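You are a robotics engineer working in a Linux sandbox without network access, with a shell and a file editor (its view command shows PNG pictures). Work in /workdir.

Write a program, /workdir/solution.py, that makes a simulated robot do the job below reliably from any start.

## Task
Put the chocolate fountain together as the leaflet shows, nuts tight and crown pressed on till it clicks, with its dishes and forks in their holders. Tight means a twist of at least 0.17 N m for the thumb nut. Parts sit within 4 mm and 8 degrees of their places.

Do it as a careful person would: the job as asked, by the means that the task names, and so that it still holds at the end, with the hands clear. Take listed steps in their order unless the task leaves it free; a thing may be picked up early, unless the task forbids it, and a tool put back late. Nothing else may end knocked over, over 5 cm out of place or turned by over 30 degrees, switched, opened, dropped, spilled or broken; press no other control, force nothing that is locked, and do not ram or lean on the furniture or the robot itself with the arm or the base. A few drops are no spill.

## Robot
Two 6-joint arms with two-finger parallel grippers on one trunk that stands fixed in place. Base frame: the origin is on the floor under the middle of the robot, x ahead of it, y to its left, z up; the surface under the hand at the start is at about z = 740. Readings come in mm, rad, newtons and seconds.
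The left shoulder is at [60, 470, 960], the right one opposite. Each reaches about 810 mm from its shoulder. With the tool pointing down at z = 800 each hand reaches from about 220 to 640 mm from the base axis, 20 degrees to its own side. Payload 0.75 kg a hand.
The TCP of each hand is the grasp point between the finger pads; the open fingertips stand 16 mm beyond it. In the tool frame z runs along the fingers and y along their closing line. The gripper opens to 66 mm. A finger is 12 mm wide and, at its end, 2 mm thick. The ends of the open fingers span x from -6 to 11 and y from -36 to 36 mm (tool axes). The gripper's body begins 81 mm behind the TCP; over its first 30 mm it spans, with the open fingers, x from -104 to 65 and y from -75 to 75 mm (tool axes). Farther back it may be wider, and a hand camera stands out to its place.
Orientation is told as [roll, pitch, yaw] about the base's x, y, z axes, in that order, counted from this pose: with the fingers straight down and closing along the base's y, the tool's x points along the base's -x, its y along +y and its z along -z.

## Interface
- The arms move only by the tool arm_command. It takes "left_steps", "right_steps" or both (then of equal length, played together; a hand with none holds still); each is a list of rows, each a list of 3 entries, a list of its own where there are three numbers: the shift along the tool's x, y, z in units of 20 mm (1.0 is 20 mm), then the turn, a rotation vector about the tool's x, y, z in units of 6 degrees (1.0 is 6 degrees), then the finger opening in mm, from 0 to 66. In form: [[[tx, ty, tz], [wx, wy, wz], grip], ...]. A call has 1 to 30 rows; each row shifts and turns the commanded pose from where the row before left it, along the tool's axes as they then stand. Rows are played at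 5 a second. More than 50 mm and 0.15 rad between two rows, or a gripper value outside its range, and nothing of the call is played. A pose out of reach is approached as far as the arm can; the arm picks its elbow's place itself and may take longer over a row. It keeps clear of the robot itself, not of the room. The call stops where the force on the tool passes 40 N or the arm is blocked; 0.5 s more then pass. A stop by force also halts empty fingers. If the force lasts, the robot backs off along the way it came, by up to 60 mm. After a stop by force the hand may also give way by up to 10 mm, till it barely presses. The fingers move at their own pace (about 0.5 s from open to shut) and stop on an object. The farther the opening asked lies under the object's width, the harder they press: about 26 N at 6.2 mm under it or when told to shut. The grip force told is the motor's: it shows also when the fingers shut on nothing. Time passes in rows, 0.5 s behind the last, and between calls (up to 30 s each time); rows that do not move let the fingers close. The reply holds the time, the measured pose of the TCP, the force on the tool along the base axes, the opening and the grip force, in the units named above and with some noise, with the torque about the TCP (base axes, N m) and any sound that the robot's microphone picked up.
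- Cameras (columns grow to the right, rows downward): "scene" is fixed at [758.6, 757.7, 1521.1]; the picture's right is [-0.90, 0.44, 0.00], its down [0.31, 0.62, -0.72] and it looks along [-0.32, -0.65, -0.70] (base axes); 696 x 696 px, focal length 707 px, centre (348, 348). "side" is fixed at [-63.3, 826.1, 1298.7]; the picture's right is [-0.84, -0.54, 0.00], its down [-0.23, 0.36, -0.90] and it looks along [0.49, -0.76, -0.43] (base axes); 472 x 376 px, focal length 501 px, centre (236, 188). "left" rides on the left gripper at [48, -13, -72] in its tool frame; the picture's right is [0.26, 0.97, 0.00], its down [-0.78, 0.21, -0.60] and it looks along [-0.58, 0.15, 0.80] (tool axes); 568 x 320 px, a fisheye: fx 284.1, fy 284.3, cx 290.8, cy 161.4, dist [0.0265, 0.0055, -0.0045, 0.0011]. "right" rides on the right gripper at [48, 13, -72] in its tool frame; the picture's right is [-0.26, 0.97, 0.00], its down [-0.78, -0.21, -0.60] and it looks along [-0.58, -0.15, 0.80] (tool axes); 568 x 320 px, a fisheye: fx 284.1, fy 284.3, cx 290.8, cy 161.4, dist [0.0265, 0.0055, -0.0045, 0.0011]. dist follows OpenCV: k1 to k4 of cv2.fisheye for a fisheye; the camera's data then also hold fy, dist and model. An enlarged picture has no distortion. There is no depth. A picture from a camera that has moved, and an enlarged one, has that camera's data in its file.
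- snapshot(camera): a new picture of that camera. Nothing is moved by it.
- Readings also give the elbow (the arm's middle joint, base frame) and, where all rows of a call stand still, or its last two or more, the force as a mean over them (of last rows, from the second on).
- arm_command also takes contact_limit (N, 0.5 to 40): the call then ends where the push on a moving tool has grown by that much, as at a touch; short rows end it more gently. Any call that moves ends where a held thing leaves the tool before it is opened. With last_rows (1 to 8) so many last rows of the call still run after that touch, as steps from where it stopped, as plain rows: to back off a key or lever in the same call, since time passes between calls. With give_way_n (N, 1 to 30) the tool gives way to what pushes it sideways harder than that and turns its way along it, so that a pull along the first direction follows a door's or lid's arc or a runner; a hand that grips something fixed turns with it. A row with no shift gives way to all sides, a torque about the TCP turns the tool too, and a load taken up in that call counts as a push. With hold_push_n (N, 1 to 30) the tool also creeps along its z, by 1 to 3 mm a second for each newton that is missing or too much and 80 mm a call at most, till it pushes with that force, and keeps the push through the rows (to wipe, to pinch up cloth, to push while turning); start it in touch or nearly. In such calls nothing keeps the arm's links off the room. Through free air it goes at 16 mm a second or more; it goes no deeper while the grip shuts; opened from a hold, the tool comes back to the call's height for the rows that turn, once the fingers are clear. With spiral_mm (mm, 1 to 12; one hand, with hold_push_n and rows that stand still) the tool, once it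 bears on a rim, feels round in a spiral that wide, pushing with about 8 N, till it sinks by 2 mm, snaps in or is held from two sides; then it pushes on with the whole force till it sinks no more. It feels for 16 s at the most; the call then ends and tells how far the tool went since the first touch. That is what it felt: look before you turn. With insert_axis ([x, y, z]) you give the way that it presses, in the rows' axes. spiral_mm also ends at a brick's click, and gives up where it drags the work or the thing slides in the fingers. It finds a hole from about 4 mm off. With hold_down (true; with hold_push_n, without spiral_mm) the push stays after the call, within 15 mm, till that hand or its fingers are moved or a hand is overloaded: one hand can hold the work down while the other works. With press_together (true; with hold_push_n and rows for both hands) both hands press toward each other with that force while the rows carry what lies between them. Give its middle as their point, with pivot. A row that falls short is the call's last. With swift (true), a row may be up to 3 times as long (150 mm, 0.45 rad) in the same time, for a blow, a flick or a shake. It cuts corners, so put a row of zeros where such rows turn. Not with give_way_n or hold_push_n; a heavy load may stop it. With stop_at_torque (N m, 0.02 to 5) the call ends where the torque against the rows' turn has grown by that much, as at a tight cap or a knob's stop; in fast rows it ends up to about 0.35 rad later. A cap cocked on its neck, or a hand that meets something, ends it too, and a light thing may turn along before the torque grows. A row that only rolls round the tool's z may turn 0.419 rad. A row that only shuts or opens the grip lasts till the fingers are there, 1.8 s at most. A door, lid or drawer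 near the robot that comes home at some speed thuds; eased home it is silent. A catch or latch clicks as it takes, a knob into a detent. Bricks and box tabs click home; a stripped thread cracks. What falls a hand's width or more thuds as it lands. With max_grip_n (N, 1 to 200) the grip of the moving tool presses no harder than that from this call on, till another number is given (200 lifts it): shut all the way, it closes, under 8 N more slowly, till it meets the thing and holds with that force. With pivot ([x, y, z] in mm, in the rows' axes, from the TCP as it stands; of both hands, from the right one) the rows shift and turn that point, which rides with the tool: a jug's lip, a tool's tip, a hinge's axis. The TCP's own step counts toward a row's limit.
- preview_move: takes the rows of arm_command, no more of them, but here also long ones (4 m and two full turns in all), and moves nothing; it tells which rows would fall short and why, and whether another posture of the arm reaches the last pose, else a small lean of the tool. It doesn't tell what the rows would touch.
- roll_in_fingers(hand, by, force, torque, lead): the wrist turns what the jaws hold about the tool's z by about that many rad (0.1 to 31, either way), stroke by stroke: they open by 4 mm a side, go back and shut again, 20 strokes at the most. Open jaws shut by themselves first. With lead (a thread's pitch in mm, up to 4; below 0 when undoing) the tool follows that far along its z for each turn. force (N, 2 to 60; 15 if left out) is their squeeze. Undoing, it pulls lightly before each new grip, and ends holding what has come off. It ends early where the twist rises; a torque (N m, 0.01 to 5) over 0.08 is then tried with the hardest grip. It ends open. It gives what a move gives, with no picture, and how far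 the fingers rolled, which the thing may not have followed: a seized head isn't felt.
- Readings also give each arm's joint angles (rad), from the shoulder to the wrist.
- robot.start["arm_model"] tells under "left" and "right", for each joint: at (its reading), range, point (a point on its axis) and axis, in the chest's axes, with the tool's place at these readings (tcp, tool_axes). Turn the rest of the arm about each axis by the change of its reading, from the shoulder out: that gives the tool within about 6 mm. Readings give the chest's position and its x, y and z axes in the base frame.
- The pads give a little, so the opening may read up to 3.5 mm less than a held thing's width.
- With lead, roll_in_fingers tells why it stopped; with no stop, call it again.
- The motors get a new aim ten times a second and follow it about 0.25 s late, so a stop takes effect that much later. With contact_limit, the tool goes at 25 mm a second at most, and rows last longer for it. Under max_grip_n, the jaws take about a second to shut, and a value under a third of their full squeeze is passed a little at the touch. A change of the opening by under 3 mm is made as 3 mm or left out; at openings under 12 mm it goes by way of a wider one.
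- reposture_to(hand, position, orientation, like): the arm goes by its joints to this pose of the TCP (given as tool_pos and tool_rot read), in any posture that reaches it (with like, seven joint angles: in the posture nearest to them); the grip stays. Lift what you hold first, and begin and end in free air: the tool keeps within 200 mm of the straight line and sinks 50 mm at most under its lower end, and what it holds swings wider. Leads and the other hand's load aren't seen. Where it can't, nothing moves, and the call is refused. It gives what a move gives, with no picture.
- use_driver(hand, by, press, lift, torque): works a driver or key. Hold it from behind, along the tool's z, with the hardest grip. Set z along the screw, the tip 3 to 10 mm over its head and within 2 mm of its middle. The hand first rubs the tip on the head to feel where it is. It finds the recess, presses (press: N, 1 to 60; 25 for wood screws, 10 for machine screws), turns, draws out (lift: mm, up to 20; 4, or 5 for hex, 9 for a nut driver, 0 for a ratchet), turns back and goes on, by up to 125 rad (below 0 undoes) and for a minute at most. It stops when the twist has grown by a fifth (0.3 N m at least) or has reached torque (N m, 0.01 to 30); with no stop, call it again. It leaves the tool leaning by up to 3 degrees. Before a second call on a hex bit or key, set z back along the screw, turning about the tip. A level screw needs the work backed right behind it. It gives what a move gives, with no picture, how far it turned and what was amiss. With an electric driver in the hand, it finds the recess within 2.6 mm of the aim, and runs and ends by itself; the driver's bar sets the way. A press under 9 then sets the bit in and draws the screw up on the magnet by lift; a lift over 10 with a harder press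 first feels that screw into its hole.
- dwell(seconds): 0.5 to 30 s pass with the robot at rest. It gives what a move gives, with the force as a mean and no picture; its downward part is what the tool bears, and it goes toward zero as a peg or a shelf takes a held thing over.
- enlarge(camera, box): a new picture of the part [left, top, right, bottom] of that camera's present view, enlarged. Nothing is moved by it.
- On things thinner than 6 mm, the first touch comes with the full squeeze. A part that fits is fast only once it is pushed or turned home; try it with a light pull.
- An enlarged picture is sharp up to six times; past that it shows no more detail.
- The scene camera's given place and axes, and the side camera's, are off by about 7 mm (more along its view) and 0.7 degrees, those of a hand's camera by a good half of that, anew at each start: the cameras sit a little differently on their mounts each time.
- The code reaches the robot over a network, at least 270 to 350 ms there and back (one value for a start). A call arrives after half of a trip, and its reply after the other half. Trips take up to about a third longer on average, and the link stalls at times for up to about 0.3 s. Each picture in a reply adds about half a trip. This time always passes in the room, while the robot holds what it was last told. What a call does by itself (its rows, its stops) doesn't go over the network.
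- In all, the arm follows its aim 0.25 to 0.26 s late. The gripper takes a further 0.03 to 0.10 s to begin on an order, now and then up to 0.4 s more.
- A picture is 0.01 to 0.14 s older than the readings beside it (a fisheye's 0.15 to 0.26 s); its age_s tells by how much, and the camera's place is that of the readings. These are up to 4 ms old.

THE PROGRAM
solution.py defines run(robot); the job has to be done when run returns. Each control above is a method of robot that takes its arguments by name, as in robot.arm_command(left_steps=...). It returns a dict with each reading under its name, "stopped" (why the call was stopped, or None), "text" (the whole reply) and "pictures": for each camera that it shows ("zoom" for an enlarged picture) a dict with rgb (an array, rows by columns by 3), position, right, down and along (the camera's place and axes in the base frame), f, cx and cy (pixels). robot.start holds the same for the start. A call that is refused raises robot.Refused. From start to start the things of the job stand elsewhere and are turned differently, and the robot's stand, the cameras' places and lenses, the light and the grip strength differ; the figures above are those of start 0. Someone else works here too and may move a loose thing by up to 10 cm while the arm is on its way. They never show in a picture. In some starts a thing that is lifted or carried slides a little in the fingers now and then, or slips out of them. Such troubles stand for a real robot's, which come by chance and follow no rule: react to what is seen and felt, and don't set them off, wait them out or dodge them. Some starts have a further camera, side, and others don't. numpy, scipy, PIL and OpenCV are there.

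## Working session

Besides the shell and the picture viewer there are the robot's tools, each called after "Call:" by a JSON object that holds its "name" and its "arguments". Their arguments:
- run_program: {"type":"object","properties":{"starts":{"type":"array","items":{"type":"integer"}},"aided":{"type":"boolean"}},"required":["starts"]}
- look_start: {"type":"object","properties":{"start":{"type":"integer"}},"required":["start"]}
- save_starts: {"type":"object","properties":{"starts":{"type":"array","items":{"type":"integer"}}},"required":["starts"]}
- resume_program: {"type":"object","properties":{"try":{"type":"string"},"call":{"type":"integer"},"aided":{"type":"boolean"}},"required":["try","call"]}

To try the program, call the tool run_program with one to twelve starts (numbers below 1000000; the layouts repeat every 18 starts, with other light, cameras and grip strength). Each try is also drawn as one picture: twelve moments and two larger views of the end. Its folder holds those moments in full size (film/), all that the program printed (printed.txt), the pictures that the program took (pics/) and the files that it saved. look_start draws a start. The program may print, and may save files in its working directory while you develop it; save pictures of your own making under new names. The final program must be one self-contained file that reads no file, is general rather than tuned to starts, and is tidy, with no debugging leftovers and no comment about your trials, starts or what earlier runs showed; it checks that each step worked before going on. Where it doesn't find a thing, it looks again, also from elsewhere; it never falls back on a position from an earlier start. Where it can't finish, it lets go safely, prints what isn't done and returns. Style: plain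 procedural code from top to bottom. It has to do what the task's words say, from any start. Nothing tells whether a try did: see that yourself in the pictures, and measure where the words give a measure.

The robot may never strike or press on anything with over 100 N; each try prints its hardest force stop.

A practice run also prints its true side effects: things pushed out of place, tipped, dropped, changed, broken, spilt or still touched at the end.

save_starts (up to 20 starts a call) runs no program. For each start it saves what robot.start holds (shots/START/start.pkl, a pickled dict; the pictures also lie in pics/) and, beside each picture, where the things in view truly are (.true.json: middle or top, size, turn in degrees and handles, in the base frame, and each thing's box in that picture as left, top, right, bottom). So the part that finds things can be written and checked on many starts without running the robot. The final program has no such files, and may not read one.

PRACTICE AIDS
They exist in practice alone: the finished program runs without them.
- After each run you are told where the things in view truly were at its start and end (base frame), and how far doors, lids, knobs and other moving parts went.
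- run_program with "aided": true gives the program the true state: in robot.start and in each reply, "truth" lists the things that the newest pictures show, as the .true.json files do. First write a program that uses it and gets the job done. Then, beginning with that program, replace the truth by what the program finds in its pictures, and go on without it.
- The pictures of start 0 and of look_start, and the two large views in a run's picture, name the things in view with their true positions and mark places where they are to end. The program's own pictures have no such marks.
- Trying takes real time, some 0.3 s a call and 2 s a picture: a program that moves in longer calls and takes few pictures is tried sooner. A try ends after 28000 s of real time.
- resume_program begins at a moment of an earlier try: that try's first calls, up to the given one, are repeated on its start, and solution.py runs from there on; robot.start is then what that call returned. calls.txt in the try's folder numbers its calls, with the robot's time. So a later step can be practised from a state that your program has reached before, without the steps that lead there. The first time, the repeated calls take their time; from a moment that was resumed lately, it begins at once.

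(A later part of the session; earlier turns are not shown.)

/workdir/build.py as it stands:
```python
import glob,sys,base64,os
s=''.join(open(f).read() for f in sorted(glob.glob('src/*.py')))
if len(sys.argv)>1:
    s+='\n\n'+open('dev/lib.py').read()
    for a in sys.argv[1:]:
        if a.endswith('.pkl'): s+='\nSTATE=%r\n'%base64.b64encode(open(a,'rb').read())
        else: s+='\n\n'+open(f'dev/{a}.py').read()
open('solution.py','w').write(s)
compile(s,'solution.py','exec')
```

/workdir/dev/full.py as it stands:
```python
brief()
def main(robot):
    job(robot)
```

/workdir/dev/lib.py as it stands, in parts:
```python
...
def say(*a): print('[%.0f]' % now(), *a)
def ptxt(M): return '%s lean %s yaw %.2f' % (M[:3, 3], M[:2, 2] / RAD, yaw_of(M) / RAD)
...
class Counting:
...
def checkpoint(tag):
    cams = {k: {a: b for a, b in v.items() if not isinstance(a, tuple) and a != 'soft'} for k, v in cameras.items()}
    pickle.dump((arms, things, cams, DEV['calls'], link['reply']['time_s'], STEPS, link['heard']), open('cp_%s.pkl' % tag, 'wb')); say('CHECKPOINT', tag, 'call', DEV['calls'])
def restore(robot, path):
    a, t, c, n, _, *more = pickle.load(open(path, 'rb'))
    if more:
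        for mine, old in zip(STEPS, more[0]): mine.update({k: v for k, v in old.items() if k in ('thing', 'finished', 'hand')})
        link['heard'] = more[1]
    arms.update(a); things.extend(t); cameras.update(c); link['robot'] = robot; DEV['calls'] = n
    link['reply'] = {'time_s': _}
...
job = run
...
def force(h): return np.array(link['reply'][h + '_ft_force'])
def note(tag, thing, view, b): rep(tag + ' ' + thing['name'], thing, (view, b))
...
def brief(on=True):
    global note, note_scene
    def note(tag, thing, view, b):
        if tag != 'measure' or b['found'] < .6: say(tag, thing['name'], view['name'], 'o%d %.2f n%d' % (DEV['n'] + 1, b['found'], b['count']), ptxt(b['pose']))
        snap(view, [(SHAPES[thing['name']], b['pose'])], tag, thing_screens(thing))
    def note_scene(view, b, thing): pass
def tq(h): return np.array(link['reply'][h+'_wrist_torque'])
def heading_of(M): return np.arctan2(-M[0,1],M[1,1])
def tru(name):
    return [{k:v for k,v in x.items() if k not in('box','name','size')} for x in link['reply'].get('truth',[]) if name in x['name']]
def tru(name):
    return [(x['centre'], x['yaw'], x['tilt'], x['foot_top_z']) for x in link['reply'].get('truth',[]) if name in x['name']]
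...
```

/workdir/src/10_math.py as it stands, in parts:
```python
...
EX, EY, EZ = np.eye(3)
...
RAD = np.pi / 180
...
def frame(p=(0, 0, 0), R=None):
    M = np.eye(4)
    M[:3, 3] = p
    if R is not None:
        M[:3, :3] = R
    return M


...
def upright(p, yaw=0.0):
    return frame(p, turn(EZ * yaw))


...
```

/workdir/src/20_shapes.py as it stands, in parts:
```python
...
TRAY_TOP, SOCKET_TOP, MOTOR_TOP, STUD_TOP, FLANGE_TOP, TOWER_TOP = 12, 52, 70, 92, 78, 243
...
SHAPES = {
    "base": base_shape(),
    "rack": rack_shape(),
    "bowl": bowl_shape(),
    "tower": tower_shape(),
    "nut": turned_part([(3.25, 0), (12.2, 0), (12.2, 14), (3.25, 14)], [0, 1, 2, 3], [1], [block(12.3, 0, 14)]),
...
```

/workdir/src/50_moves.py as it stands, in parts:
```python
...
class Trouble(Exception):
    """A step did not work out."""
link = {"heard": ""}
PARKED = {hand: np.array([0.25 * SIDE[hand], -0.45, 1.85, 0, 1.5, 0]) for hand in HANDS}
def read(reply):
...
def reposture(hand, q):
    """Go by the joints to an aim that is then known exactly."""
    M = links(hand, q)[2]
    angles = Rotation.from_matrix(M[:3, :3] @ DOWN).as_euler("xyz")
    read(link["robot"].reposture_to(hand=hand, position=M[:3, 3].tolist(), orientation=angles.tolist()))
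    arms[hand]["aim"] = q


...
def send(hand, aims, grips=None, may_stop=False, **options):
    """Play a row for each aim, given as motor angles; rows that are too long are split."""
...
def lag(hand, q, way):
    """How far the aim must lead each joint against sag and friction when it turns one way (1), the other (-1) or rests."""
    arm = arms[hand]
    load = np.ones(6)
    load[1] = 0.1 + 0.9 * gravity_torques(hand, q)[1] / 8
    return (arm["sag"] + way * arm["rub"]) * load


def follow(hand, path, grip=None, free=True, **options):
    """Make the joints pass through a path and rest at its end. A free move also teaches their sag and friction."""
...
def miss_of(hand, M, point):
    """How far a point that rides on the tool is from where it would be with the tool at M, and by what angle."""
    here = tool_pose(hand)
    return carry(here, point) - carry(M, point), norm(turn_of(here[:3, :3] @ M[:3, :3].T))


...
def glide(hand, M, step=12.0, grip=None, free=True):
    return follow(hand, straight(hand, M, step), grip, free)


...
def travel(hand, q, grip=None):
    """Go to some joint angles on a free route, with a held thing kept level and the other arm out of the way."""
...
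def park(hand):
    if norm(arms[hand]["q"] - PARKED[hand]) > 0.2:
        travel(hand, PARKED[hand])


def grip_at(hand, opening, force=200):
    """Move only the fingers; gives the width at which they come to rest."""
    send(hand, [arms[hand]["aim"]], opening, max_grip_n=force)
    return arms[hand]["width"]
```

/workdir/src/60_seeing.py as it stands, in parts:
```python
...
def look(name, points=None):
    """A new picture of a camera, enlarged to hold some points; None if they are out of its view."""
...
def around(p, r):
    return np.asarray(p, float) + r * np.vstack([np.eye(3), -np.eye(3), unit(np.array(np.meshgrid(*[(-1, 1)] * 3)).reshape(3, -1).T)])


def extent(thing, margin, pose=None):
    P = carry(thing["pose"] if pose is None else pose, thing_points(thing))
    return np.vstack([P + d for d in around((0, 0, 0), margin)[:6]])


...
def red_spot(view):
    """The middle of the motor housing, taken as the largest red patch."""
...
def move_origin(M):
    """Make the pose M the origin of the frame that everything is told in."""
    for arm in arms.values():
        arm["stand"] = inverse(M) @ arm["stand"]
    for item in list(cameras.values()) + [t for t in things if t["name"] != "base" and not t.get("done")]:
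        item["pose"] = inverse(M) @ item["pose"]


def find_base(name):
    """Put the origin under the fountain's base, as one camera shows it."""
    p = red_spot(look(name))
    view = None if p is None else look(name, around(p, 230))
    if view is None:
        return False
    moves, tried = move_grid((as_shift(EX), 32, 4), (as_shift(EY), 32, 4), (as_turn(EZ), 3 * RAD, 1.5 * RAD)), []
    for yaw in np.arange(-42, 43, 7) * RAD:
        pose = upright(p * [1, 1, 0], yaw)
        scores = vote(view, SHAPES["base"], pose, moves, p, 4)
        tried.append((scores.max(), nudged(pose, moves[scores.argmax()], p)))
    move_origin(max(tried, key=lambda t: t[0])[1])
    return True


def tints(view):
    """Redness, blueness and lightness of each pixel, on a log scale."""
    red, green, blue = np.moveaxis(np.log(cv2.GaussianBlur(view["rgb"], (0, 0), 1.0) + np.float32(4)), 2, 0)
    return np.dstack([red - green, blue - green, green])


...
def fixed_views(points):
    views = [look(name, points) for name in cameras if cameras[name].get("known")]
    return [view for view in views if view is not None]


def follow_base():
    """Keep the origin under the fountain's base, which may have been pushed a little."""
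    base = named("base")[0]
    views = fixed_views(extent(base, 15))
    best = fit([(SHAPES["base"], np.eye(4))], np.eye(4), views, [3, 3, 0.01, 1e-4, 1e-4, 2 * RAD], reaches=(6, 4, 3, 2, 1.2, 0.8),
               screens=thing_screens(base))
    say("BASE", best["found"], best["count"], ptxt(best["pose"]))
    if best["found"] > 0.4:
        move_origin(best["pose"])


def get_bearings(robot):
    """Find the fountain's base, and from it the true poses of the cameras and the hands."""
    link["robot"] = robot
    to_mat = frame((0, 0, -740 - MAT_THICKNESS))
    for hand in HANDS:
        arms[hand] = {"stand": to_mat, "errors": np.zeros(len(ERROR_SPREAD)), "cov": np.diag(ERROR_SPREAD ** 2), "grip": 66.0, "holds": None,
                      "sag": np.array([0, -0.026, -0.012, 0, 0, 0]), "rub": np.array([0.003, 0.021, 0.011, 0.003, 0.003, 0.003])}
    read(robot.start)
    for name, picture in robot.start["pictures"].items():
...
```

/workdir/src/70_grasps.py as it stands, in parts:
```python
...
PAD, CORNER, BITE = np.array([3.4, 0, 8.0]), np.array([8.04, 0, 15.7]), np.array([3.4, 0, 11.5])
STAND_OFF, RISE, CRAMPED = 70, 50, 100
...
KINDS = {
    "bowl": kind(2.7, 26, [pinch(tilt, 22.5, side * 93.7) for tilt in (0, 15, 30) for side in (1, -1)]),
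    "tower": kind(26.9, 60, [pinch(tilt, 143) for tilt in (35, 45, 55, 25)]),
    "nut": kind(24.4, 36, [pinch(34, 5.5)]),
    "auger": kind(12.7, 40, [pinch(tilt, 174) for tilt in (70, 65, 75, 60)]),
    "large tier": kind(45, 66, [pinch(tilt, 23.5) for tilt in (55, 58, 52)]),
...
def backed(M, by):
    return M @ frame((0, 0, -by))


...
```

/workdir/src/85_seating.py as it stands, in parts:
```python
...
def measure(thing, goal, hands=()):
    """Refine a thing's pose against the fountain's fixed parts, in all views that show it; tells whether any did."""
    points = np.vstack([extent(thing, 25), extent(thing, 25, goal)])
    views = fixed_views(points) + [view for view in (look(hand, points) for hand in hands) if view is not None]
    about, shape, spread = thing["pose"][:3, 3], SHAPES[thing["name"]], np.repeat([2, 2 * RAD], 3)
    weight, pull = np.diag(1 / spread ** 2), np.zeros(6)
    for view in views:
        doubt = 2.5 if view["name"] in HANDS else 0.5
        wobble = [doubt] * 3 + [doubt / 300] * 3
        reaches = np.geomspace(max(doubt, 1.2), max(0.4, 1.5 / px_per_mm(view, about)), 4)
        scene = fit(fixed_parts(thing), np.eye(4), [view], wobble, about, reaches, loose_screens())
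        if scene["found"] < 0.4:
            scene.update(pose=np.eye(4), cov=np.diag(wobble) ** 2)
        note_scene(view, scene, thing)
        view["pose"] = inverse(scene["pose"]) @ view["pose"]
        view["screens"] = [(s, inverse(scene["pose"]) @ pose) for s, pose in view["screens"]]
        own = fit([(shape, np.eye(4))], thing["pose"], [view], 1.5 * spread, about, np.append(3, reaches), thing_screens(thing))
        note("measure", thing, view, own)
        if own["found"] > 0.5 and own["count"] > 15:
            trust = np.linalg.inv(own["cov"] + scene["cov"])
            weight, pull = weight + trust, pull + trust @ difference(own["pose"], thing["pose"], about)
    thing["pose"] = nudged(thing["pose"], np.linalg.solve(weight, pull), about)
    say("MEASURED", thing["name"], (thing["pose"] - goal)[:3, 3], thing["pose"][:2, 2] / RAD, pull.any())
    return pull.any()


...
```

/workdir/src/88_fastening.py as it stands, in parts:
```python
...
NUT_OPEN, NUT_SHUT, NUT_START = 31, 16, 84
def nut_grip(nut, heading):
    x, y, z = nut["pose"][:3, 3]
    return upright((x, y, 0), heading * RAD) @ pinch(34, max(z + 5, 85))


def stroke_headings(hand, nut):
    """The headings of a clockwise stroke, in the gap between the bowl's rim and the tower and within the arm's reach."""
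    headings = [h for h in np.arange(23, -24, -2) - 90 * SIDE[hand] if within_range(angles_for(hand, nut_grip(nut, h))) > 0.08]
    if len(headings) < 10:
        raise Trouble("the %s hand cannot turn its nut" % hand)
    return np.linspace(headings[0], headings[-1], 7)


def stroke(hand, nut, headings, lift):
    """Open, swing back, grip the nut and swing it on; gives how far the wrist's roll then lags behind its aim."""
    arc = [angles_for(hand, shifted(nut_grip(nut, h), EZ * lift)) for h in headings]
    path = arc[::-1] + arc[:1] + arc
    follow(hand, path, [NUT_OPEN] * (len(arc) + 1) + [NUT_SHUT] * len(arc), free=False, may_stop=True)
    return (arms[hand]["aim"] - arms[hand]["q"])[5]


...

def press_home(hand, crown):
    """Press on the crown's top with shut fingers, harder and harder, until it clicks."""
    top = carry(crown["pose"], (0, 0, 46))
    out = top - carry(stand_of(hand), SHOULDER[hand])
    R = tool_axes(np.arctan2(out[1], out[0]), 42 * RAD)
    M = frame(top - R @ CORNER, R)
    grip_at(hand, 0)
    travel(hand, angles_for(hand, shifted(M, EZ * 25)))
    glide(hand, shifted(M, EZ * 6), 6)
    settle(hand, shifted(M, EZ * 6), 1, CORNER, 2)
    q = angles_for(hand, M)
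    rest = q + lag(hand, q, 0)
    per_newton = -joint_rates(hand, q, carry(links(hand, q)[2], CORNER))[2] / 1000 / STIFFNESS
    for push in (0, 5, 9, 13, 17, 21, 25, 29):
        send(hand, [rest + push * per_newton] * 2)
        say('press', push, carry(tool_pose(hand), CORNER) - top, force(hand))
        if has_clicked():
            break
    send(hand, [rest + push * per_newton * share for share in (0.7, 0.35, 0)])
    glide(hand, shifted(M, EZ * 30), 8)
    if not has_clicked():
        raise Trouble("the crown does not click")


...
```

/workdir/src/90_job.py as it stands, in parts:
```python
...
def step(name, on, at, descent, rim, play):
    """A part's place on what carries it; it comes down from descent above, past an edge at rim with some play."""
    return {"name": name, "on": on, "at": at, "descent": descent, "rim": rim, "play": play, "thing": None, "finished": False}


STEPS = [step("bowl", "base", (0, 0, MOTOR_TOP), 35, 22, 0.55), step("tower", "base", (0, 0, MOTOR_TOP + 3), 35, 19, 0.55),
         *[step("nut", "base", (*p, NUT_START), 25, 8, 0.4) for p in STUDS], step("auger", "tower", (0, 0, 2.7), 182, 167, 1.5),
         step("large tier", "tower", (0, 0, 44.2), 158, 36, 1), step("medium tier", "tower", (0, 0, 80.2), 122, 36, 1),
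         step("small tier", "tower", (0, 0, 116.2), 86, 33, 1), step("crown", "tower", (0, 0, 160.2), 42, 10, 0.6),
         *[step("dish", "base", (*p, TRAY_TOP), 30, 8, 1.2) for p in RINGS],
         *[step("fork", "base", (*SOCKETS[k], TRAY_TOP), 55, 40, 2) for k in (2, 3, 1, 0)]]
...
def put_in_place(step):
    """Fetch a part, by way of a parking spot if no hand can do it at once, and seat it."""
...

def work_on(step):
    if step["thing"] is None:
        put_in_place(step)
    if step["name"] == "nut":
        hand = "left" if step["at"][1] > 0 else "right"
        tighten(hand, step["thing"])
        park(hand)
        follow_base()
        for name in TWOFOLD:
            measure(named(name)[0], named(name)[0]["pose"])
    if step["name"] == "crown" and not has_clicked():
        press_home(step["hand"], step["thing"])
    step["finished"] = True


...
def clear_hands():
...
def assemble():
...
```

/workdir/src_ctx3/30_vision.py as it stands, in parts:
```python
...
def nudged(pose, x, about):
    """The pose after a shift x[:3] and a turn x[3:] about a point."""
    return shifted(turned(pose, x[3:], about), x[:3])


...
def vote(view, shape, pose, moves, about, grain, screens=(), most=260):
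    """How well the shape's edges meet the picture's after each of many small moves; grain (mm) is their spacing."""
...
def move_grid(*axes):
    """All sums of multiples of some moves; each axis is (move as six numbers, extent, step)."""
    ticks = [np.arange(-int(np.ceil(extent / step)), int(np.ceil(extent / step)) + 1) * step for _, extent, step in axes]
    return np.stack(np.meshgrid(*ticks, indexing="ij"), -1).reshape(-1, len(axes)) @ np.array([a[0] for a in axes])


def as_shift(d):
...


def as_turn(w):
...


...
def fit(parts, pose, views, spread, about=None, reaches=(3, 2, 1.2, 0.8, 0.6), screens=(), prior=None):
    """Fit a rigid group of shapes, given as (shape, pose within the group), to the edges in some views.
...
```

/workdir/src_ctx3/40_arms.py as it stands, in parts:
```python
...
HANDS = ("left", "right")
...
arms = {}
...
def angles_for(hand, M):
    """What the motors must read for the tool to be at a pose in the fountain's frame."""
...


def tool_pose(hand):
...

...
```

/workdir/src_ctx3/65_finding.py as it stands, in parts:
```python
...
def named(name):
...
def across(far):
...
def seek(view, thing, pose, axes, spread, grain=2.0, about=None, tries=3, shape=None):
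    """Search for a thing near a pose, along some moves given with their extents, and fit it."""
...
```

```bash
cd /workdir && python3 - <<'E'
p='src/88_fastening.py';s=open(p).read()
a=s.index('def stroke(hand');b=s.index('def press_home')
s=s[:a]+'''def swing_round(hand, nut, headings, opening, free=False, **options):
    """Swing the fingers about a nut's axis; gives how far the joints end short of their goal."""
    path = [angles_for(hand, nut_grip(nut, heading)) for heading in headings[1:]]
    follow(hand, path, opening, free, **options)
    return path[-1] - arms[hand]["q"]


def stroke(hand, nut, headings):
    """Open, swing back, grip the nut and swing it on; gives the twist that the wrist then feels."""
    miss = swing_round(hand, nut, headings[::-1], NUT_OPEN)
    arms[hand]["aim"] = arms[hand]["aim"] - 0.4 * miss
    m0 = miss_of(hand, nut_grip(nut, headings[0]), CORNER)[0]
    end = swing_round(hand, nut, headings, NUT_SHUT)
    twist = -np.dot(link["reply"][hand + "_wrist_torque"], tool_pose(hand)[:3, 2])
    say('stroke', m0, miss_of(hand, nut_grip(nut, headings[-1]), CORNER)[0], 'w', arms[hand]['width'], 'lag %.1f tw %.2f' % (end[5] * 1000, twist), tq(hand)[2], [x[1] for x in tru('nut') if x[0][2] > 800])
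    if abs(arms[hand]["width"] - KINDS["nut"]["width"]) > 3:
        raise Trouble("the %s hand has lost hold of its nut" % hand)
    return twist


def find_on_stud(hand, nut):
    view = look(hand, extent(nut, 6))
    best = seek(view, nut, nut["pose"], across(4), [1.5, 1.5, 1, 0.3 * RAD, 0.3 * RAD, 1e-4], 1.0)
    note("screw", nut, view, best)
    if best["found"] < 0.5:
        raise Trouble("the %s nut is not seen on its stud" % hand)
    nut["pose"] = frame(best["pose"][:3, 3])


def tighten(hand, nut):
    """Run a nut down its stud, stroke by stroke, until it is low and the fingers slip on it again and again."""
    headings = stroke_headings(hand, nut)
    travel(hand, angles_for(hand, backed(nut_grip(nut, headings[-1]), STAND_OFF)), NUT_OPEN)
    glide(hand, backed(nut_grip(nut, headings[-1]), 20), 8)
    find_on_stud(hand, nut)
    glide(hand, nut_grip(nut, headings[-1]), 5)
    for way in (-1, 1, -1, 1, -1, 1):
        say('dry', swing_round(hand, nut, headings[::way], NUT_OPEN, True) * 1000, arms[hand]['sag'] * 1000, arms[hand]['rub'][1:3] * 1000)
    twists = []
    for _ in range(14):
        twists += [stroke(hand, nut, headings) for _ in range(6)]
        grip_at(hand, NUT_OPEN)
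        find_on_stud(hand, nut)
        if nut["pose"][2, 3] < FLANGE_TOP + 2 and np.sum(np.array(twists[-6:]) > 0.08) >= 4:
            probe(hand, nut, headings)
            glide(hand, backed(tool_pose(hand), STAND_OFF), 8)
            return
    raise Trouble("the %s nut does not get tight" % hand)


'''+s[b:]
open(p,'w').write(s)

p='src/50_moves.py';s=open(p).read()
s=s.replace('''        travel(hand, PARKED[hand])
''','''        travel(hand, PARKED[hand])
        reposture(hand, arms[hand]["aim"])
''')
open(p,'w').write(s)

p='src/60_seeing.py';s=open(p).read()
a=s.index('def find_base(name)');b=s.index('def tints')
s=s[:a]+'''def search_base(view, p):
    """The likeliest pose of the fountain's base near a point."""
    moves, tried = move_grid((as_shift(EX), 32, 4), (as_shift(EY), 32, 4), (as_turn(EZ), 3 * RAD, 1.5 * RAD)), []
    for yaw in np.arange(-42, 43, 7) * RAD:
        pose = upright(p * [1, 1, 0], yaw)
        scores = vote(view, SHAPES["base"], pose, moves, p, 4, [(SHAPES[t["name"]], pose @ t["pose"]) for t in things if t.get("done")])
        tried.append((scores.max(), nudged(pose, moves[scores.argmax()], p)))
    return max(tried, key=lambda t: t[0])[1]


def find_base(name):
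    """Put the origin under the fountain's base, as one camera shows it."""
    p = red_spot(look(name))
    view = None if p is None else look(name, around(p, 230))
    if view is not None:
        move_origin(search_base(view, p))
    return view is not None


'''+s[b:]
a=s.index('def follow_base');b=s.index('def get_bearings')
s=s[:a]+'''def follow_base():
    """Keep the origin under the fountain's base, which may have been pushed."""
    base = named("base")[0]
    views = fixed_views(extent(base, 30))
    for attempt in range(3):
        near = np.zeros(3) if attempt < 2 else red_spot(look(views[0]["name"]))
        start = np.eye(4) if attempt == 0 or near is None else search_base(views[0], near)
        screens = [(SHAPES[t["name"]], start @ t["pose"] if t.get("done") else t["pose"]) for t in things if t is not base]
        best = fit([(SHAPES["base"], np.eye(4))], start, views, [3, 3, 0.01, 1e-4, 1e-4, 2 * RAD], reaches=(6, 4, 3, 2, 1.2, 0.8), screens=screens)
        say("BASE %.2f" % best["found"], best["count"], ptxt(best["pose"]))
        if best["found"] > 0.4:
            return move_origin(best["pose"])
    raise Trouble("the fountain's base is not to be seen")


'''+s[b:]
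open(p,'w').write(s)

p='src/85_seating.py';s=open(p).read()
s=s.replace('''        if scene["found"] < 0.4:
            scene.update(pose=np.eye(4), cov=np.diag(wobble) ** 2)
''','''        if scene["found"] < 0.25 and scene["count"] > 100 and view["name"] not in HANDS:
            raise Trouble("the fountain is not where it was")
        if scene["found"] < 0.4:
            say("  scene fails", view["name"], scene["found"], scene["count"])
            scene.update(pose=np.eye(4), cov=np.diag(wobble) ** 2)
''')
open(p,'w').write(s)

p='src/90_job.py';s=open(p).read()
s=s.replace('''def work_on(step):
    if step["thing"] is None:
        put_in_place(step)
''','''def work_on(step):
    follow_base()
    if step["thing"] is None:
        put_in_place(step)
        checkpoint("%02dp" % [s is step for s in STEPS].index(True))
''').replace('''        press_home(step["hand"], step["thing"])
''','''        press_home(step["hand"], step["thing"])
    park(step["hand"])
''')
open(p,'w').write(s)
open('dev/res.py','w').write('''brief()
def probe(hand, nut, headings): pass
def main(robot):
    import json
    cfg = json.load(open('/workdir/resume.json'))
    restore(robot, cfg['cp']); read(robot.start) if 'left_tool_pos' in robot.start else None
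    if 'exec' in cfg: exec(open(cfg['exec']).read(), globals())
    del STEPS[cfg.get('last', 99) + 1:]
    try: assemble()
    finally: checkpoint('end')
    if cfg.get('clear', True): clear_hands()
    print('undone', [s['name'] for s in STEPS if not s['finished']])
''')
open('dev/x1.py','w').write('''
def probe(hand, nut, headings):
    checkpoint('probe')
    for limit in (0.15, 0.2, 0.25, 0.3, 0.35):
        miss = swing_round(hand, nut, headings[::-1], NUT_OPEN)
        arms[hand]["aim"] = arms[hand]["aim"] - 0.8 * miss
        miss = swing_round(hand, nut, np.linspace(headings[0], headings[0], 3), NUT_OPEN)
        grip_at(hand, 0)
        t0 = tq(hand)
        swing_round(hand, nut, np.linspace(headings[0], headings[-1], 20), 0, may_stop=True, stop_at_torque=limit)
        say('probe', limit, link['reply']['stopped'], t0, tq(hand), 'tz', tq(hand) @ tool_pose(hand)[:3, 2], heading_of(tool_pose(hand)) / RAD, arms[hand]['width'], link['reply'][hand + '_grip_force'], [x[1] for x in tru('nut') if x[0][2] > 800])
        if link['reply']['stopped']:
            grip_at(hand, NUT_OPEN)
            h = heading_of(tool_pose(hand)) / RAD
            swing_round(hand, nut, np.linspace(h, headings[-1], 7), NUT_OPEN)
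            break
    grip_at(hand, NUT_OPEN)
'''.replace("            break\n",""))
open('dev/full.py','w').write('''brief()
def probe(hand, nut, headings): pass
def main(robot):
    job(robot)
''')
E
echo '{"cp":"/workdir/runs/027_start0/cp_01.pkl","last":2,"exec":"/workdir/dev/x1.py"}' > resume.json; python3 build.py res
```

```text
(no output)
```

Call:
{"name": "resume_program", "arguments": {"try": "runs/027_start0", "call": 105, "aided": true}}

```text
start 0: the program ran to its end; ended at 661 s after 211 calls; force stops 0; side effects: none; picture: runs/030_start0/film.png
truly, at the start (base frame, mm): fountain bowl middle [549.0, 384.0, 770.0], turned 89.0 degrees; fountain tower middle [319.0, 385.0, 837.0], turned -104.0 degrees; fountain auger middle [660.0, -30.0, 845.0], turned -90.0 degrees; large fountain tier middle [581.0, -239.0, 769.0], turned -93.0 degrees; medium fountain tier middle [602.0, -394.0, 769.0], turned -155.0 degrees; small fountain tier middle [425.0, -227.0, 769.0], turned 113.0 degrees; sprinkle dish middle [350.0, -40.0, 770.0], turned -90.0 degrees; sprinkle dish middle [306.0, -235.0, 770.0], turned 94.0 degrees; dipping fork middle [658.0, 208.0, 831.0], turned -90.0 degrees; dipping fork middle [660.0, 150.0, 831.0], turned -90.0 degrees; dipping fork middle [658.0, 88.0, 831.0], turned -90.0 degrees; dipping fork middle [659.0, 28.0, 831.0], turned -90.0 degrees; thumb nut middle [292.0, 195.0, 753.0], turned 79.0 degrees; thumb nut middle [308.0, 245.0, 759.0], turned -57.0 degrees; fountain crown middle [369.0, 241.0, 775.0], turned -37.0 degrees; fountain base middle [515.0, 30.0, 798.0], turned -90.0 degrees
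truly, at the end (base frame, mm): fountain bowl middle [517.0, 31.0, 840.0], turned 91.0 degrees; fountain tower middle [516.0, 31.0, 910.0], turned -90.0 degrees; fountain auger middle [660.0, -30.0, 845.0], turned -90.0 degrees; large fountain tier middle [581.0, -239.0, 769.0], turned -93.0 degrees; medium fountain tier middle [602.0, -394.0, 769.0], turned -155.0 degrees; small fountain tier middle [425.0, -227.0, 769.0], turned 113.0 degrees; sprinkle dish middle [350.0, -40.0, 770.0], turned -90.0 degrees; sprinkle dish middle [306.0, -235.0, 770.0], turned 94.0 degrees; dipping fork middle [659.0, 206.0, 831.0], turned -92.0 degrees; dipping fork middle [661.0, 150.0, 831.0], turned -90.0 degrees; dipping fork middle [659.0, 86.0, 831.0], turned -92.0 degrees; dipping fork middle [659.0, 26.0, 831.0], turned -92.0 degrees; thumb nut middle [292.0, 195.0, 753.0], turned 79.0 degrees; thumb nut middle [517.0, 87.0, 837.0], turned 165.0 degrees; fountain crown middle [370.0, 241.0, 775.0], turned -37.0 degrees
62] [ 0.47  0.68 -0.79] w 24.0 lag -1.2 tw -0.02 0.02 [33.0]
[525] stroke [-0.16  0.37  0.  ] [ 0.59 -0.03  0.23] w 23.5 lag 0.1 tw 0.03 0.02 [-11.0]
[530] stroke [-0.18  0.49  0.3 ] [0.68 0.17 0.22] w 24.0 lag 6.3 tw 0.11 0.0 [-57.0]
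[535] stroke [ 0.32  0.06 -0.71] [ 0.66 -0.21 -0.68] w 23.5 lag 1.1 tw -0.08 0.1 [-102.0]
[540] stroke [-0.72  0.17 -0.21] [ 0.87  0.32 -0.19] w 24.0 lag -0.9 tw 0.07 -0.13 [-148.0]
[545] stroke [ 0.62 -1.87  1.15] [-0.69 -3.24  1.07] w 23.3 lag 13.7 tw 0.18 0.02 [176.0]
[546] screw nut left o26 0.85 n161 [ 2.1  56.6  78.65] lean [-0.03 -0.05] yaw -0.00
[552] stroke [-1.04 -1.31 -0.18] [-2.43 -4.33  0.06] w 23.3 lag 12.9 tw 0.17 0.1 [169.0]
[557] stroke [-0.69 -0.18 -1.01] [-2.68 -4.65 -0.33] w 23.3 lag 9.8 tw 0.13 0.21 [167.0]
[562] stroke [-0.13 -0.92  0.71] [-3.64 -7.85  1.01] w 22.4 lag 14.4 tw 0.15 0.25 [167.0]
[567] stroke [-0.1   0.61  0.09] [-3.68 -7.51 -0.  ] w 22.7 lag 17.9 tw 0.21 0.25 [166.0]
[572] stroke [ 0.51 -0.8   0.12] [-3.71 -7.39  0.5 ] w 22.7 lag 15.1 tw 0.16 0.28 [166.0]
[578] stroke [ 1.39  0.12 -0.36] [-3.56 -6.91 -0.21] w 23.1 lag 12.5 tw 0.07 0.17 [165.0]
[579] screw nut left o27 0.86 n164 [ 1.68 56.68 78.34] lean [ 0. -0.] yaw 0.00
[579] CHECKPOINT probe call 277
[587] probe 0.15 stopped in row 3 (left hand): the torque grew by the amount asked; the commanded pose is now the measured one [ 0.09 -0.07  0.12] [ 0.1   0.04 -0.13] tz 0.1069083832702447 -68.31810008092937 23.8 26.3 [165.0]
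[604] probe 0.2 None [ 0.04 -0.01 -0.02] [ 0.04  0.08 -0.05] tz -0.009130107841477903 -112.41708131206103 0.0 20.9 [165.0]
[617] probe 0.25 stopped in row 19 (left hand): the held thing left the tool; the commanded pose is now the measured one [-0.06 -0.07  0.1 ] [-0.01 -0.14  0.09] tz 0.0037289788766319393 -112.23515032206758 0.0 20.6 [165.0]
[628] probe 0.3 stopped in row 5 (left hand): the held thing left the tool; the commanded pose is now the measured one [ 0.12  0.08 -0.02] [ 0.05  0.1  -0.12] tz 0.049866670353742 -76.2175935350726 0.0 20.7 [165.0]
[639] probe 0.35 stopped in row 1 (left hand): the held thing left the tool; the commanded pose is now the measured one [ 0.03  0.34 -0.24] [ 0.02  0.13 -0.05] tz -0.02263469463249394 -67.07123617553327 0.0 20.5 [165.0]
[657] BASE 0.79 781 [ 1.79  0.54 -0.  ] lean [-0. -0.] yaw -0.26
[657] MEASURED bowl [-0.42  0.82 -0.24] [-0.02  0.06] True
[657] MEASURED tower [ 0.01  0.59 -0.46] [ 0.02 -0.05] True
[657] CHECKPOINT 02 call 316
[657] CHECKPOINT end call 316
undone []
```

```bash
cd /workdir; cut -c1-170 runs/030_start0/printed.txt | sed -n '12,75p'
```

```text
[255] MEASURED nut [ 0.31 -0.08 -0.11] [-0.51  0.06] True
[262] MEASURED nut [0.25 0.12 0.02] [-0.51  0.04] True
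[262] CHECKPOINT 02p call 141
[270] screw nut left o18 0.84 n202 [ 0.18 56.03 84.43] lean [-0.47  0.06] yaw -134.74
[276] dry [-1.49  0.72 -1.9   6.46 -0.07 -9.07] [ -0.66 -26.01  -5.79  -2.56  -1.7   -2.66] [19.61  5.53]
[278] dry [-0.45  8.85 -5.56 -4.35  2.33  2.96] [ -0.84 -22.47  -8.01  -4.31  -0.77  -1.48] [23.15  7.76]
[281] dry [ 1.72 -2.13  0.94 -3.21  1.48  6.25] [ -0.15 -23.33  -7.64  -5.59  -0.18   1.02] [24.01  8.13]
[283] dry [-0.69 -1.18 -5.08 -1.3   6.1  -3.14] [ -0.42 -23.8   -9.67  -6.11   2.26  -0.24] [23.54 10.16]
[286] dry [-1.69  0.03  3.1   3.85 -6.88 -1.64] [ -1.1  -23.78  -8.43  -4.57  -0.49  -0.89] [23.53 11.4 ]
[288] dry [ 0.06  1.94 -2.32 -1.96  3.54 -0.81] [ -1.08 -23.01  -9.36  -5.35   0.93  -1.22] [24.3  12.33]
[293] stroke [-0.53  0.08  0.39] [-0.13 -0.13  0.71] w 23.8 lag 1.8 tw -0.06 0.09 [122.0]
[298] stroke [-0.87 -1.58  0.8 ] [-0.42 -1.14  0.62] w 23.5 lag 5.4 tw -0.05 0.05 [78.0]
[303] stroke [-0.38 -1.06 -0.1 ] [-0.59 -0.93 -0.4 ] w 24.0 lag 5.2 tw -0.04 0.04 [31.0]
[308] stroke [-0.63  0.18 -0.21] [-0.45 -1.08  0.31] w 23.3 lag 6.4 tw -0.05 0.15 [-10.0]
[313] stroke [-0.45 -0.2  -0.01] [ 0.01 -0.11 -0.31] w 24.0 lag 4.0 tw 0.04 -0.07 [-56.0]
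[318] stroke [-0.51 -1.4   0.4 ] [-0.28 -1.14  0.11] w 23.5 lag 3.9 tw -0.02 -0.13 [-101.0]
[320] screw nut left o19 0.88 n191 [ 0.21 56.16 83.57] lean [-0.01 -0.04] yaw 0.00
[325] stroke [ 1.38  0.68 -0.05] [-0.14 -0.54  0.16] w 24.0 lag 3.6 tw -0.07 -0.04 [-145.0]
[330] stroke [ 0.17  0.07 -0.75] [ 0.39  0.14 -0.85] w 23.5 lag 3.0 tw -0.02 -0.12 [177.0]
[335] stroke [ 0.36 -0.37  0.56] [ 0.25 -0.64  0.67] w 24.0 lag 4.5 tw -0.02 0.06 [131.0]
[340] stroke [ 0.42  0.55 -0.76] [ 0.68  0.42 -0.75] w 23.5 lag 3.3 tw -0.10 0.13 [85.0]
[345] stroke [ 0.05 -1.38  0.07] [ 0.09 -1.26 -0.02] w 24.0 lag 5.4 tw 0.01 0.12 [40.0]
[350] stroke [ 0.93  0.48 -0.76] [ 0.67  0.05 -0.45] w 23.5 lag 3.2 tw -0.05 0.0 [-6.0]
[351] screw nut left o20 0.94 n166 [ 0.85 56.22 82.73] lean [-0.05 -0.03] yaw -0.00
[357] stroke [ 0.36 -0.32  0.8 ] [-0.15 -0.71  0.81] w 24.0 lag 0.1 tw -0.05 -0.05 [-51.0]
[362] stroke [ 1.11  0.59 -0.43] [-0.1  -0.26 -0.2 ] w 23.5 lag 5.2 tw -0.06 0.11 [-96.0]
[367] stroke [0.6  0.62 0.21] [ 0.12 -0.69  1.52] w 24.0 lag 7.4 tw 0.01 0.14 [-140.0]
[372] stroke [-0.3  -1.96  1.02] [-0.46 -1.69  1.13] w 23.3 lag -3.5 tw -0.08 0.02 [173.0]
[377] stroke [ 0.94  0.32 -0.6 ] [ 0.15 -0.43  0.12] w 24.0 lag 2.1 tw -0.03 0.13 [129.0]
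[382] stroke [-0.68 -1.44  0.9 ] [-0.02 -0.49  0.91] w 23.3 lag 6.1 tw -0.04 0.06 [83.0]
[384] screw nut left o21 0.88 n181 [ 1.07 56.29 82.08] lean [-0.04 -0.  ] yaw -0.00
[390] stroke [ 1.75 -0.17  0.66] [-0.39 -1.42  0.68] w 24.0 lag 3.4 tw 0.03 0.14 [40.0]
[395] stroke [ 0.24 -0.29  0.35] [-0.02 -0.69  0.87] w 23.3 lag 1.0 tw -0.01 0.12 [-6.0]
[400] stroke [-0.01  0.72 -0.18] [ 0.34  0.45 -0.26] w 24.0 lag 5.4 tw -0.06 0.07 [-51.0]
[404] stroke [-0.08 -0.47 -0.06] [ 0.04 -0.38 -0.14] w 23.3 lag -0.7 tw 0.01 0.11 [-97.0]
[410] stroke [-0.32 -0.29 -0.87] [ 0.17 -0.03 -0.96] w 24.0 lag 2.9 tw -0.00 0.12 [-144.0]
[414] stroke [0.35 0.03 0.45] [ 0.01 -0.1   0.46] w 23.3 lag 3.1 tw 0.06 0.14 [171.0]
[416] screw nut left o22 0.87 n174 [ 1.23 56.68 81.28] lean [-0.03 -0.06] yaw -0.00
[422] stroke [-0.4   0.16 -0.39] [ 0.63  0.32 -0.47] w 24.0 lag -0.2 tw -0.01 -0.12 [125.0]
[427] stroke [ 0.3  -1.27  0.25] [-0.03 -1.06  0.46] w 23.3 lag 6.5 tw 0.04 0.06 [80.0]
[432] stroke [-0.38  0.56 -0.39] [ 0.78  0.64 -0.58] w 24.0 lag 5.2 tw -0.02 0.11 [34.0]
[437] stroke [ 0.65 -0.9   1.27] [-0.01 -1.34  1.46] w 23.5 lag 6.4 tw -0.03 0.06 [-11.0]
[442] stroke [ 0.2  -1.14  0.35] [ 0.06 -0.94  0.25] w 24.0 lag 4.2 tw -0.01 -0.02 [-57.0]
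[447] stroke [-0.77 -0.86  0.42] [ 0.15 -0.66  0.45] w 23.5 lag 6.4 tw 0.06 0.03 [-102.0]
[449] screw nut left o23 0.89 n166 [ 1.44 56.45 80.61] lean [-0.   -0.05] yaw 0.00
[455] stroke [-0.69  0.78 -0.62] [ 0.52  0.71 -0.4 ] w 24.0 lag 3.6 tw 0.07 -0.01 [-148.0]
[460] stroke [ 0.07 -1.26  0.53] [-0.37 -1.24  0.53] w 23.5 lag 6.1 tw 0.07 0.06 [167.0]
[465] stroke [0.8  0.58 0.72] [0.51 0.02 0.62] w 24.0 lag 6.1 tw 0.06 -0.08 [121.0]
[470] stroke [ 0.16 -2.51  0.63] [-0.43 -1.65  0.64] w 23.5 lag 3.9 tw 0.01 -0.07 [77.0]
[475] stroke [ 2.03 -0.25  0.73] [-0.46 -1.3   0.24] w 24.0 lag 0.2 tw -0.01 -0.11 [33.0]
[480] stroke [-1.39 -1.15 -0.81] [-0.14 -0.2  -0.78] w 23.5 lag 4.3 tw 0.08 0.05 [-11.0]
[481] screw nut left o24 0.89 n166 [ 1.39 56.71 80.2 ] lean [-0.03 -0.06] yaw -0.00
[487] stroke [-0.12 -0.58  0.12] [ 0.11 -0.52  0.24] w 24.0 lag 1.6 tw 0.00 -0.03 [-57.0]
[492] stroke [-0.58 -0.28  0.01] [ 0.23 -0.36 -0.07] w 23.5 lag 2.8 tw -0.11 -0.04 [-102.0]
[497] stroke [-0.62  0.85 -0.81] [ 0.9   0.82 -1.09] w 24.0 lag 0.4 tw 0.04 -0.08 [-148.0]
[502] stroke [-0.44 -0.39 -0.61] [ 0.25 -0.57 -0.26] w 23.5 lag 3.5 tw 0.03 0.02 [169.0]
[507] stroke [ 0.12 -1.79  0.54] [-0.18 -1.57  0.65] w 24.0 lag -3.2 tw -0.08 -0.09 [122.0]
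[512] stroke [ 2.1  -0.01  0.84] [-0.22 -0.98  0.94] w 23.5 lag 3.0 tw 0.05 -0.12 [79.0]
[514] screw nut left o25 0.88 n161 [ 1.58 56.86 79.44] lean [-0.01 -0.07] yaw -0.00
[520] stroke [-0.4   0.59 -0.62] [ 0.47  0.68 -0.79] w 24.0 lag -1.2 tw -0.02 0.02 [33.0]
[525] stroke [-0.16  0.37  0.  ] [ 0.59 -0.03  0.23] w 23.5 lag 0.1 tw 0.03 0.02 [-11.0]
[530] stroke [-0.18  0.49  0.3 ] [0.68 0.17 0.22] w 24.0 lag 6.3 tw 0.11 0.0 [-57.0]
[535] stroke [ 0.32  0.06 -0.71] [ 0.66 -0.21 -0.68] w 23.5 lag 1.1 tw -0.08 0.1 [-102.0]
[540] stroke [-0.72  0.17 -0.21] [ 0.87  0.32 -0.19] w 24.0 lag -0.9 tw 0.07 -0.13 [-148.0]
```

```bash
cd /workdir && sed -n '170,175p;275,278p' runs/030_start0/calls.txt; cat > dev/x2.py <<'E'
def assemble():
    hand='left';nut=STEPS[2]['thing'];arm=arms[hand]
    def tw():
        T=[]
        for k in range(3):
            send(hand,[arm['aim']]*2); T.append(np.append(tq(hand),-tq(hand)@tool_pose(hand)[:3,2]))
        return np.array(T)
    def back(a,b):
        miss=swing_round(hand,nut,np.linspace(b,a,4),NUT_OPEN); arm['aim']=arm['aim']-0.5*miss
    swing_round(hand,nut,np.linspace(-113,-100,3),NUT_OPEN)
    for a,b,n,g in ((-82,-100,4,NUT_OPEN),(-82,-100,4,NUT_SHUT),(-82,-100,10,NUT_SHUT),(-90,-100,4,NUT_SHUT),(-82,-100,4,0)):
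        back(a,b)
        grip_at(hand,g)
        path=[angles_for(hand,nut_grip(nut,h)) for h in np.linspace(a,b,n)[1:]]
        way=np.sign(path[-1]-path[0])
        send(hand,[q+lag(hand,q,way) for q in path])
        t1=-tq(hand)@tool_pose(hand)[:3,2];l1=(path[-1]-arm['q'])*1000
        T=tw()
        say(a,b,n,g,'tw %.2f'%t1,T[:,3],'vert',T[:,2],'lag',l1,miss_of(hand,nut_grip(nut,b),CORNER)[0],arm['width'],link['reply']['left_grip_force'],force(hand),[x[1] for x in tru('nut') if x[0][2]>800])
    for g,limit in ((NUT_OPEN,0.1),(NUT_OPEN,0.17),(NUT_SHUT,0.17),(NUT_SHUT,0.22),(NUT_SHUT,0.27),(NUT_SHUT,0.32),(NUT_SHUT,0.38)):
        a,b=-80,-100
        back(a,b)
        grip_at(hand,g)
        swing_round(hand,nut,np.linspace(a,b,9),g,may_stop=True,stop_at_torque=limit)
        say('limit',g,limit,(link['reply']['stopped'] or '')[:60],'tw %.2f'%(-tq(hand)@tool_pose(hand)[:3,2]),heading_of(tool_pose(hand))/RAD,arm['width'],[x[1] for x in tru('nut') if x[0][2]>800])
        if link['reply']['stopped']:
            for k in range(2):
                miss=swing_round(hand,nut,np.linspace(a-8,b,4),NUT_OPEN); arm['aim']=arm['aim']-0.7*miss; say('  resync',miss*1000)
                if k==0: back(a-8,b)
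    grip_at(hand,NUT_OPEN)
E
echo '{"cp":"/workdir/runs/030_start0/cp_probe.pkl","exec":"/workdir/dev/x2.py","clear":false}' > resume.json; python3 build.py res
```

```text
170 332.8 s arm_command
171 335.2 s arm_command
172 337.7 s arm_command
173 340.2 s arm_command
174 342.7 s arm_command
175 345.2 s arm_command
275 577.7 s arm_command
276 579.4 s arm_command
277 579.8 s enlarge
278 582.6 s arm_command
```

Call:
{"name": "resume_program", "arguments": {"try": "runs/030_start0", "call": 277, "aided": true}}

```text
start 0: the program ran to its end; ended at 687 s after 59 calls; force stops 0; side effects: none; picture: runs/031_start0/film.png
truly, at the start (base frame, mm): fountain bowl middle [549.0, 384.0, 770.0], turned 89.0 degrees; fountain tower middle [319.0, 385.0, 837.0], turned -104.0 degrees; fountain auger middle [660.0, -30.0, 845.0], turned -90.0 degrees; large fountain tier middle [581.0, -239.0, 769.0], turned -93.0 degrees; medium fountain tier middle [602.0, -394.0, 769.0], turned -155.0 degrees; small fountain tier middle [425.0, -227.0, 769.0], turned 113.0 degrees; sprinkle dish middle [350.0, -40.0, 770.0], turned -90.0 degrees; sprinkle dish middle [306.0, -235.0, 770.0], turned 94.0 degrees; dipping fork middle [658.0, 208.0, 831.0], turned -90.0 degrees; dipping fork middle [660.0, 150.0, 831.0], turned -90.0 degrees; dipping fork middle [658.0, 88.0, 831.0], turned -90.0 degrees; dipping fork middle [659.0, 28.0, 831.0], turned -90.0 degrees; thumb nut middle [292.0, 195.0, 753.0], turned 79.0 degrees; thumb nut middle [308.0, 245.0, 759.0], turned -57.0 degrees; fountain crown middle [369.0, 241.0, 775.0], turned -37.0 degrees; fountain base middle [515.0, 30.0, 798.0], turned -90.0 degrees
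truly, at the end (base frame, mm): fountain bowl middle [516.0, 31.0, 840.0], turned 91.0 degrees; fountain tower middle [516.0, 32.0, 910.0], turned -90.0 degrees; fountain auger middle [661.0, -30.0, 845.0], turned -90.0 degrees; large fountain tier middle [582.0, -239.0, 769.0], turned -93.0 degrees; medium fountain tier middle [603.0, -394.0, 769.0], turned -155.0 degrees; small fountain tier middle [426.0, -227.0, 769.0], turned 113.0 degrees; sprinkle dish middle [351.0, -40.0, 770.0], turned -90.0 degrees; sprinkle dish middle [307.0, -235.0, 770.0], turned 94.0 degrees; dipping fork middle [659.0, 206.0, 831.0], turned -93.0 degrees; dipping fork middle [661.0, 150.0, 831.0], turned -90.0 degrees; dipping fork middle [659.0, 86.0, 831.0], turned -93.0 degrees; dipping fork middle [659.0, 26.0, 831.0], turned -93.0 degrees; thumb nut middle [292.0, 195.0, 753.0], turned 79.0 degrees; thumb nut middle [517.0, 87.0, 837.0], turned 163.0 degrees; fountain crown middle [370.0, 241.0, 775.0], turned -37.0 degrees; fountain base middle [516.0, 31.0, 798.0], turned -90.0 degrees
[590] -82 -100 4 31 tw -0.01 [-0.  0.  0.] vert [0.07 0.08 0.06] lag [-0.52 -5.41  4.15 -0.09  1.3   3.29] [ 1.56  0.52 -2.05] 31.0 0.0 [-4.9  3.3  0.3] [165.0]
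[599] -82 -100 4 16 tw 0.27 [0.22 0.2  0.23] vert [0.26 0.23 0.27] lag [ 2.88 -0.42  1.45  4.97  4.78 24.23] [-0.29 -2.53  0.79] 23.8 26.0 [-9.4  2.6  3.1] [165.0]
[609] -82 -100 10 16 tw 0.29 [0.24 0.2  0.19] vert [0.28 0.23 0.2 ] lag [ 0.81 -8.41 11.21  5.52 -5.09 18.24] [ 0.04 -1.93 -0.94] 23.8 25.8 [-10.    4.2   2.9] [165.0]
[617] -90 -100 4 16 tw 0.25 [0.22 0.21 0.17] vert [0.28 0.25 0.19] lag [ 2.62 -2.26  5.24 -3.    0.9  26.93] [ 0.11 -1.43  0.07] 23.8 25.8 [-8.5  4.4  2.1] [164.0]
[626] -82 -100 4 0 tw 0.33 [0.25 0.2  0.22] vert [0.34 0.37 0.25] lag [ 3.15 -1.11  2.53 12.23  7.17 22.21] [-0.17 -4.03  1.42] 23.3 26.1 [-7.4  1.4  4.9] [164.0]
[633] limit 31 0.1  tw -0.04 -100.00194648949595 31.5 [164.0]
[640] limit 31 0.17  tw 0.01 -100.14280445883132 31.5 [164.0]
[646] limit 16 0.17 stopped in row 6 (left hand): the torque grew by the amount  tw -0.18 -92.09663172396294 23.3 [164.0]
[648]   resync [ 2.83 19.3   7.63  0.68  6.5  22.04]
[651]   resync [-0.95  6.33 -1.39 -0.18  1.21  6.18]
[658] limit 16 0.22 stopped in row 7 (left hand): the torque grew by the amount  tw -0.13 -94.79338632990591 23.3 [164.0]
[660]   resync [ 1.24 25.52  0.96  0.98  5.14  8.75]
[664]   resync [-1.07 -0.42  5.48 -4.34 -1.66  4.6 ]
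[671] limit 16 0.27  tw 0.18 -99.49389274680924 23.3 [164.0]
[678] limit 16 0.32  tw 0.23 -99.39033666792214 23.1 [163.0]
[685] limit 16 0.38  tw 0.27 -99.60134199708772 23.3 [163.0]
[687] CHECKPOINT end call 336
undone ['nut', 'nut', 'auger', 'large tier', 'medium tier', 'small tier', 'crown', 'dish', 'dish', 'fork', 'fork', 'fork', 'fork']
```

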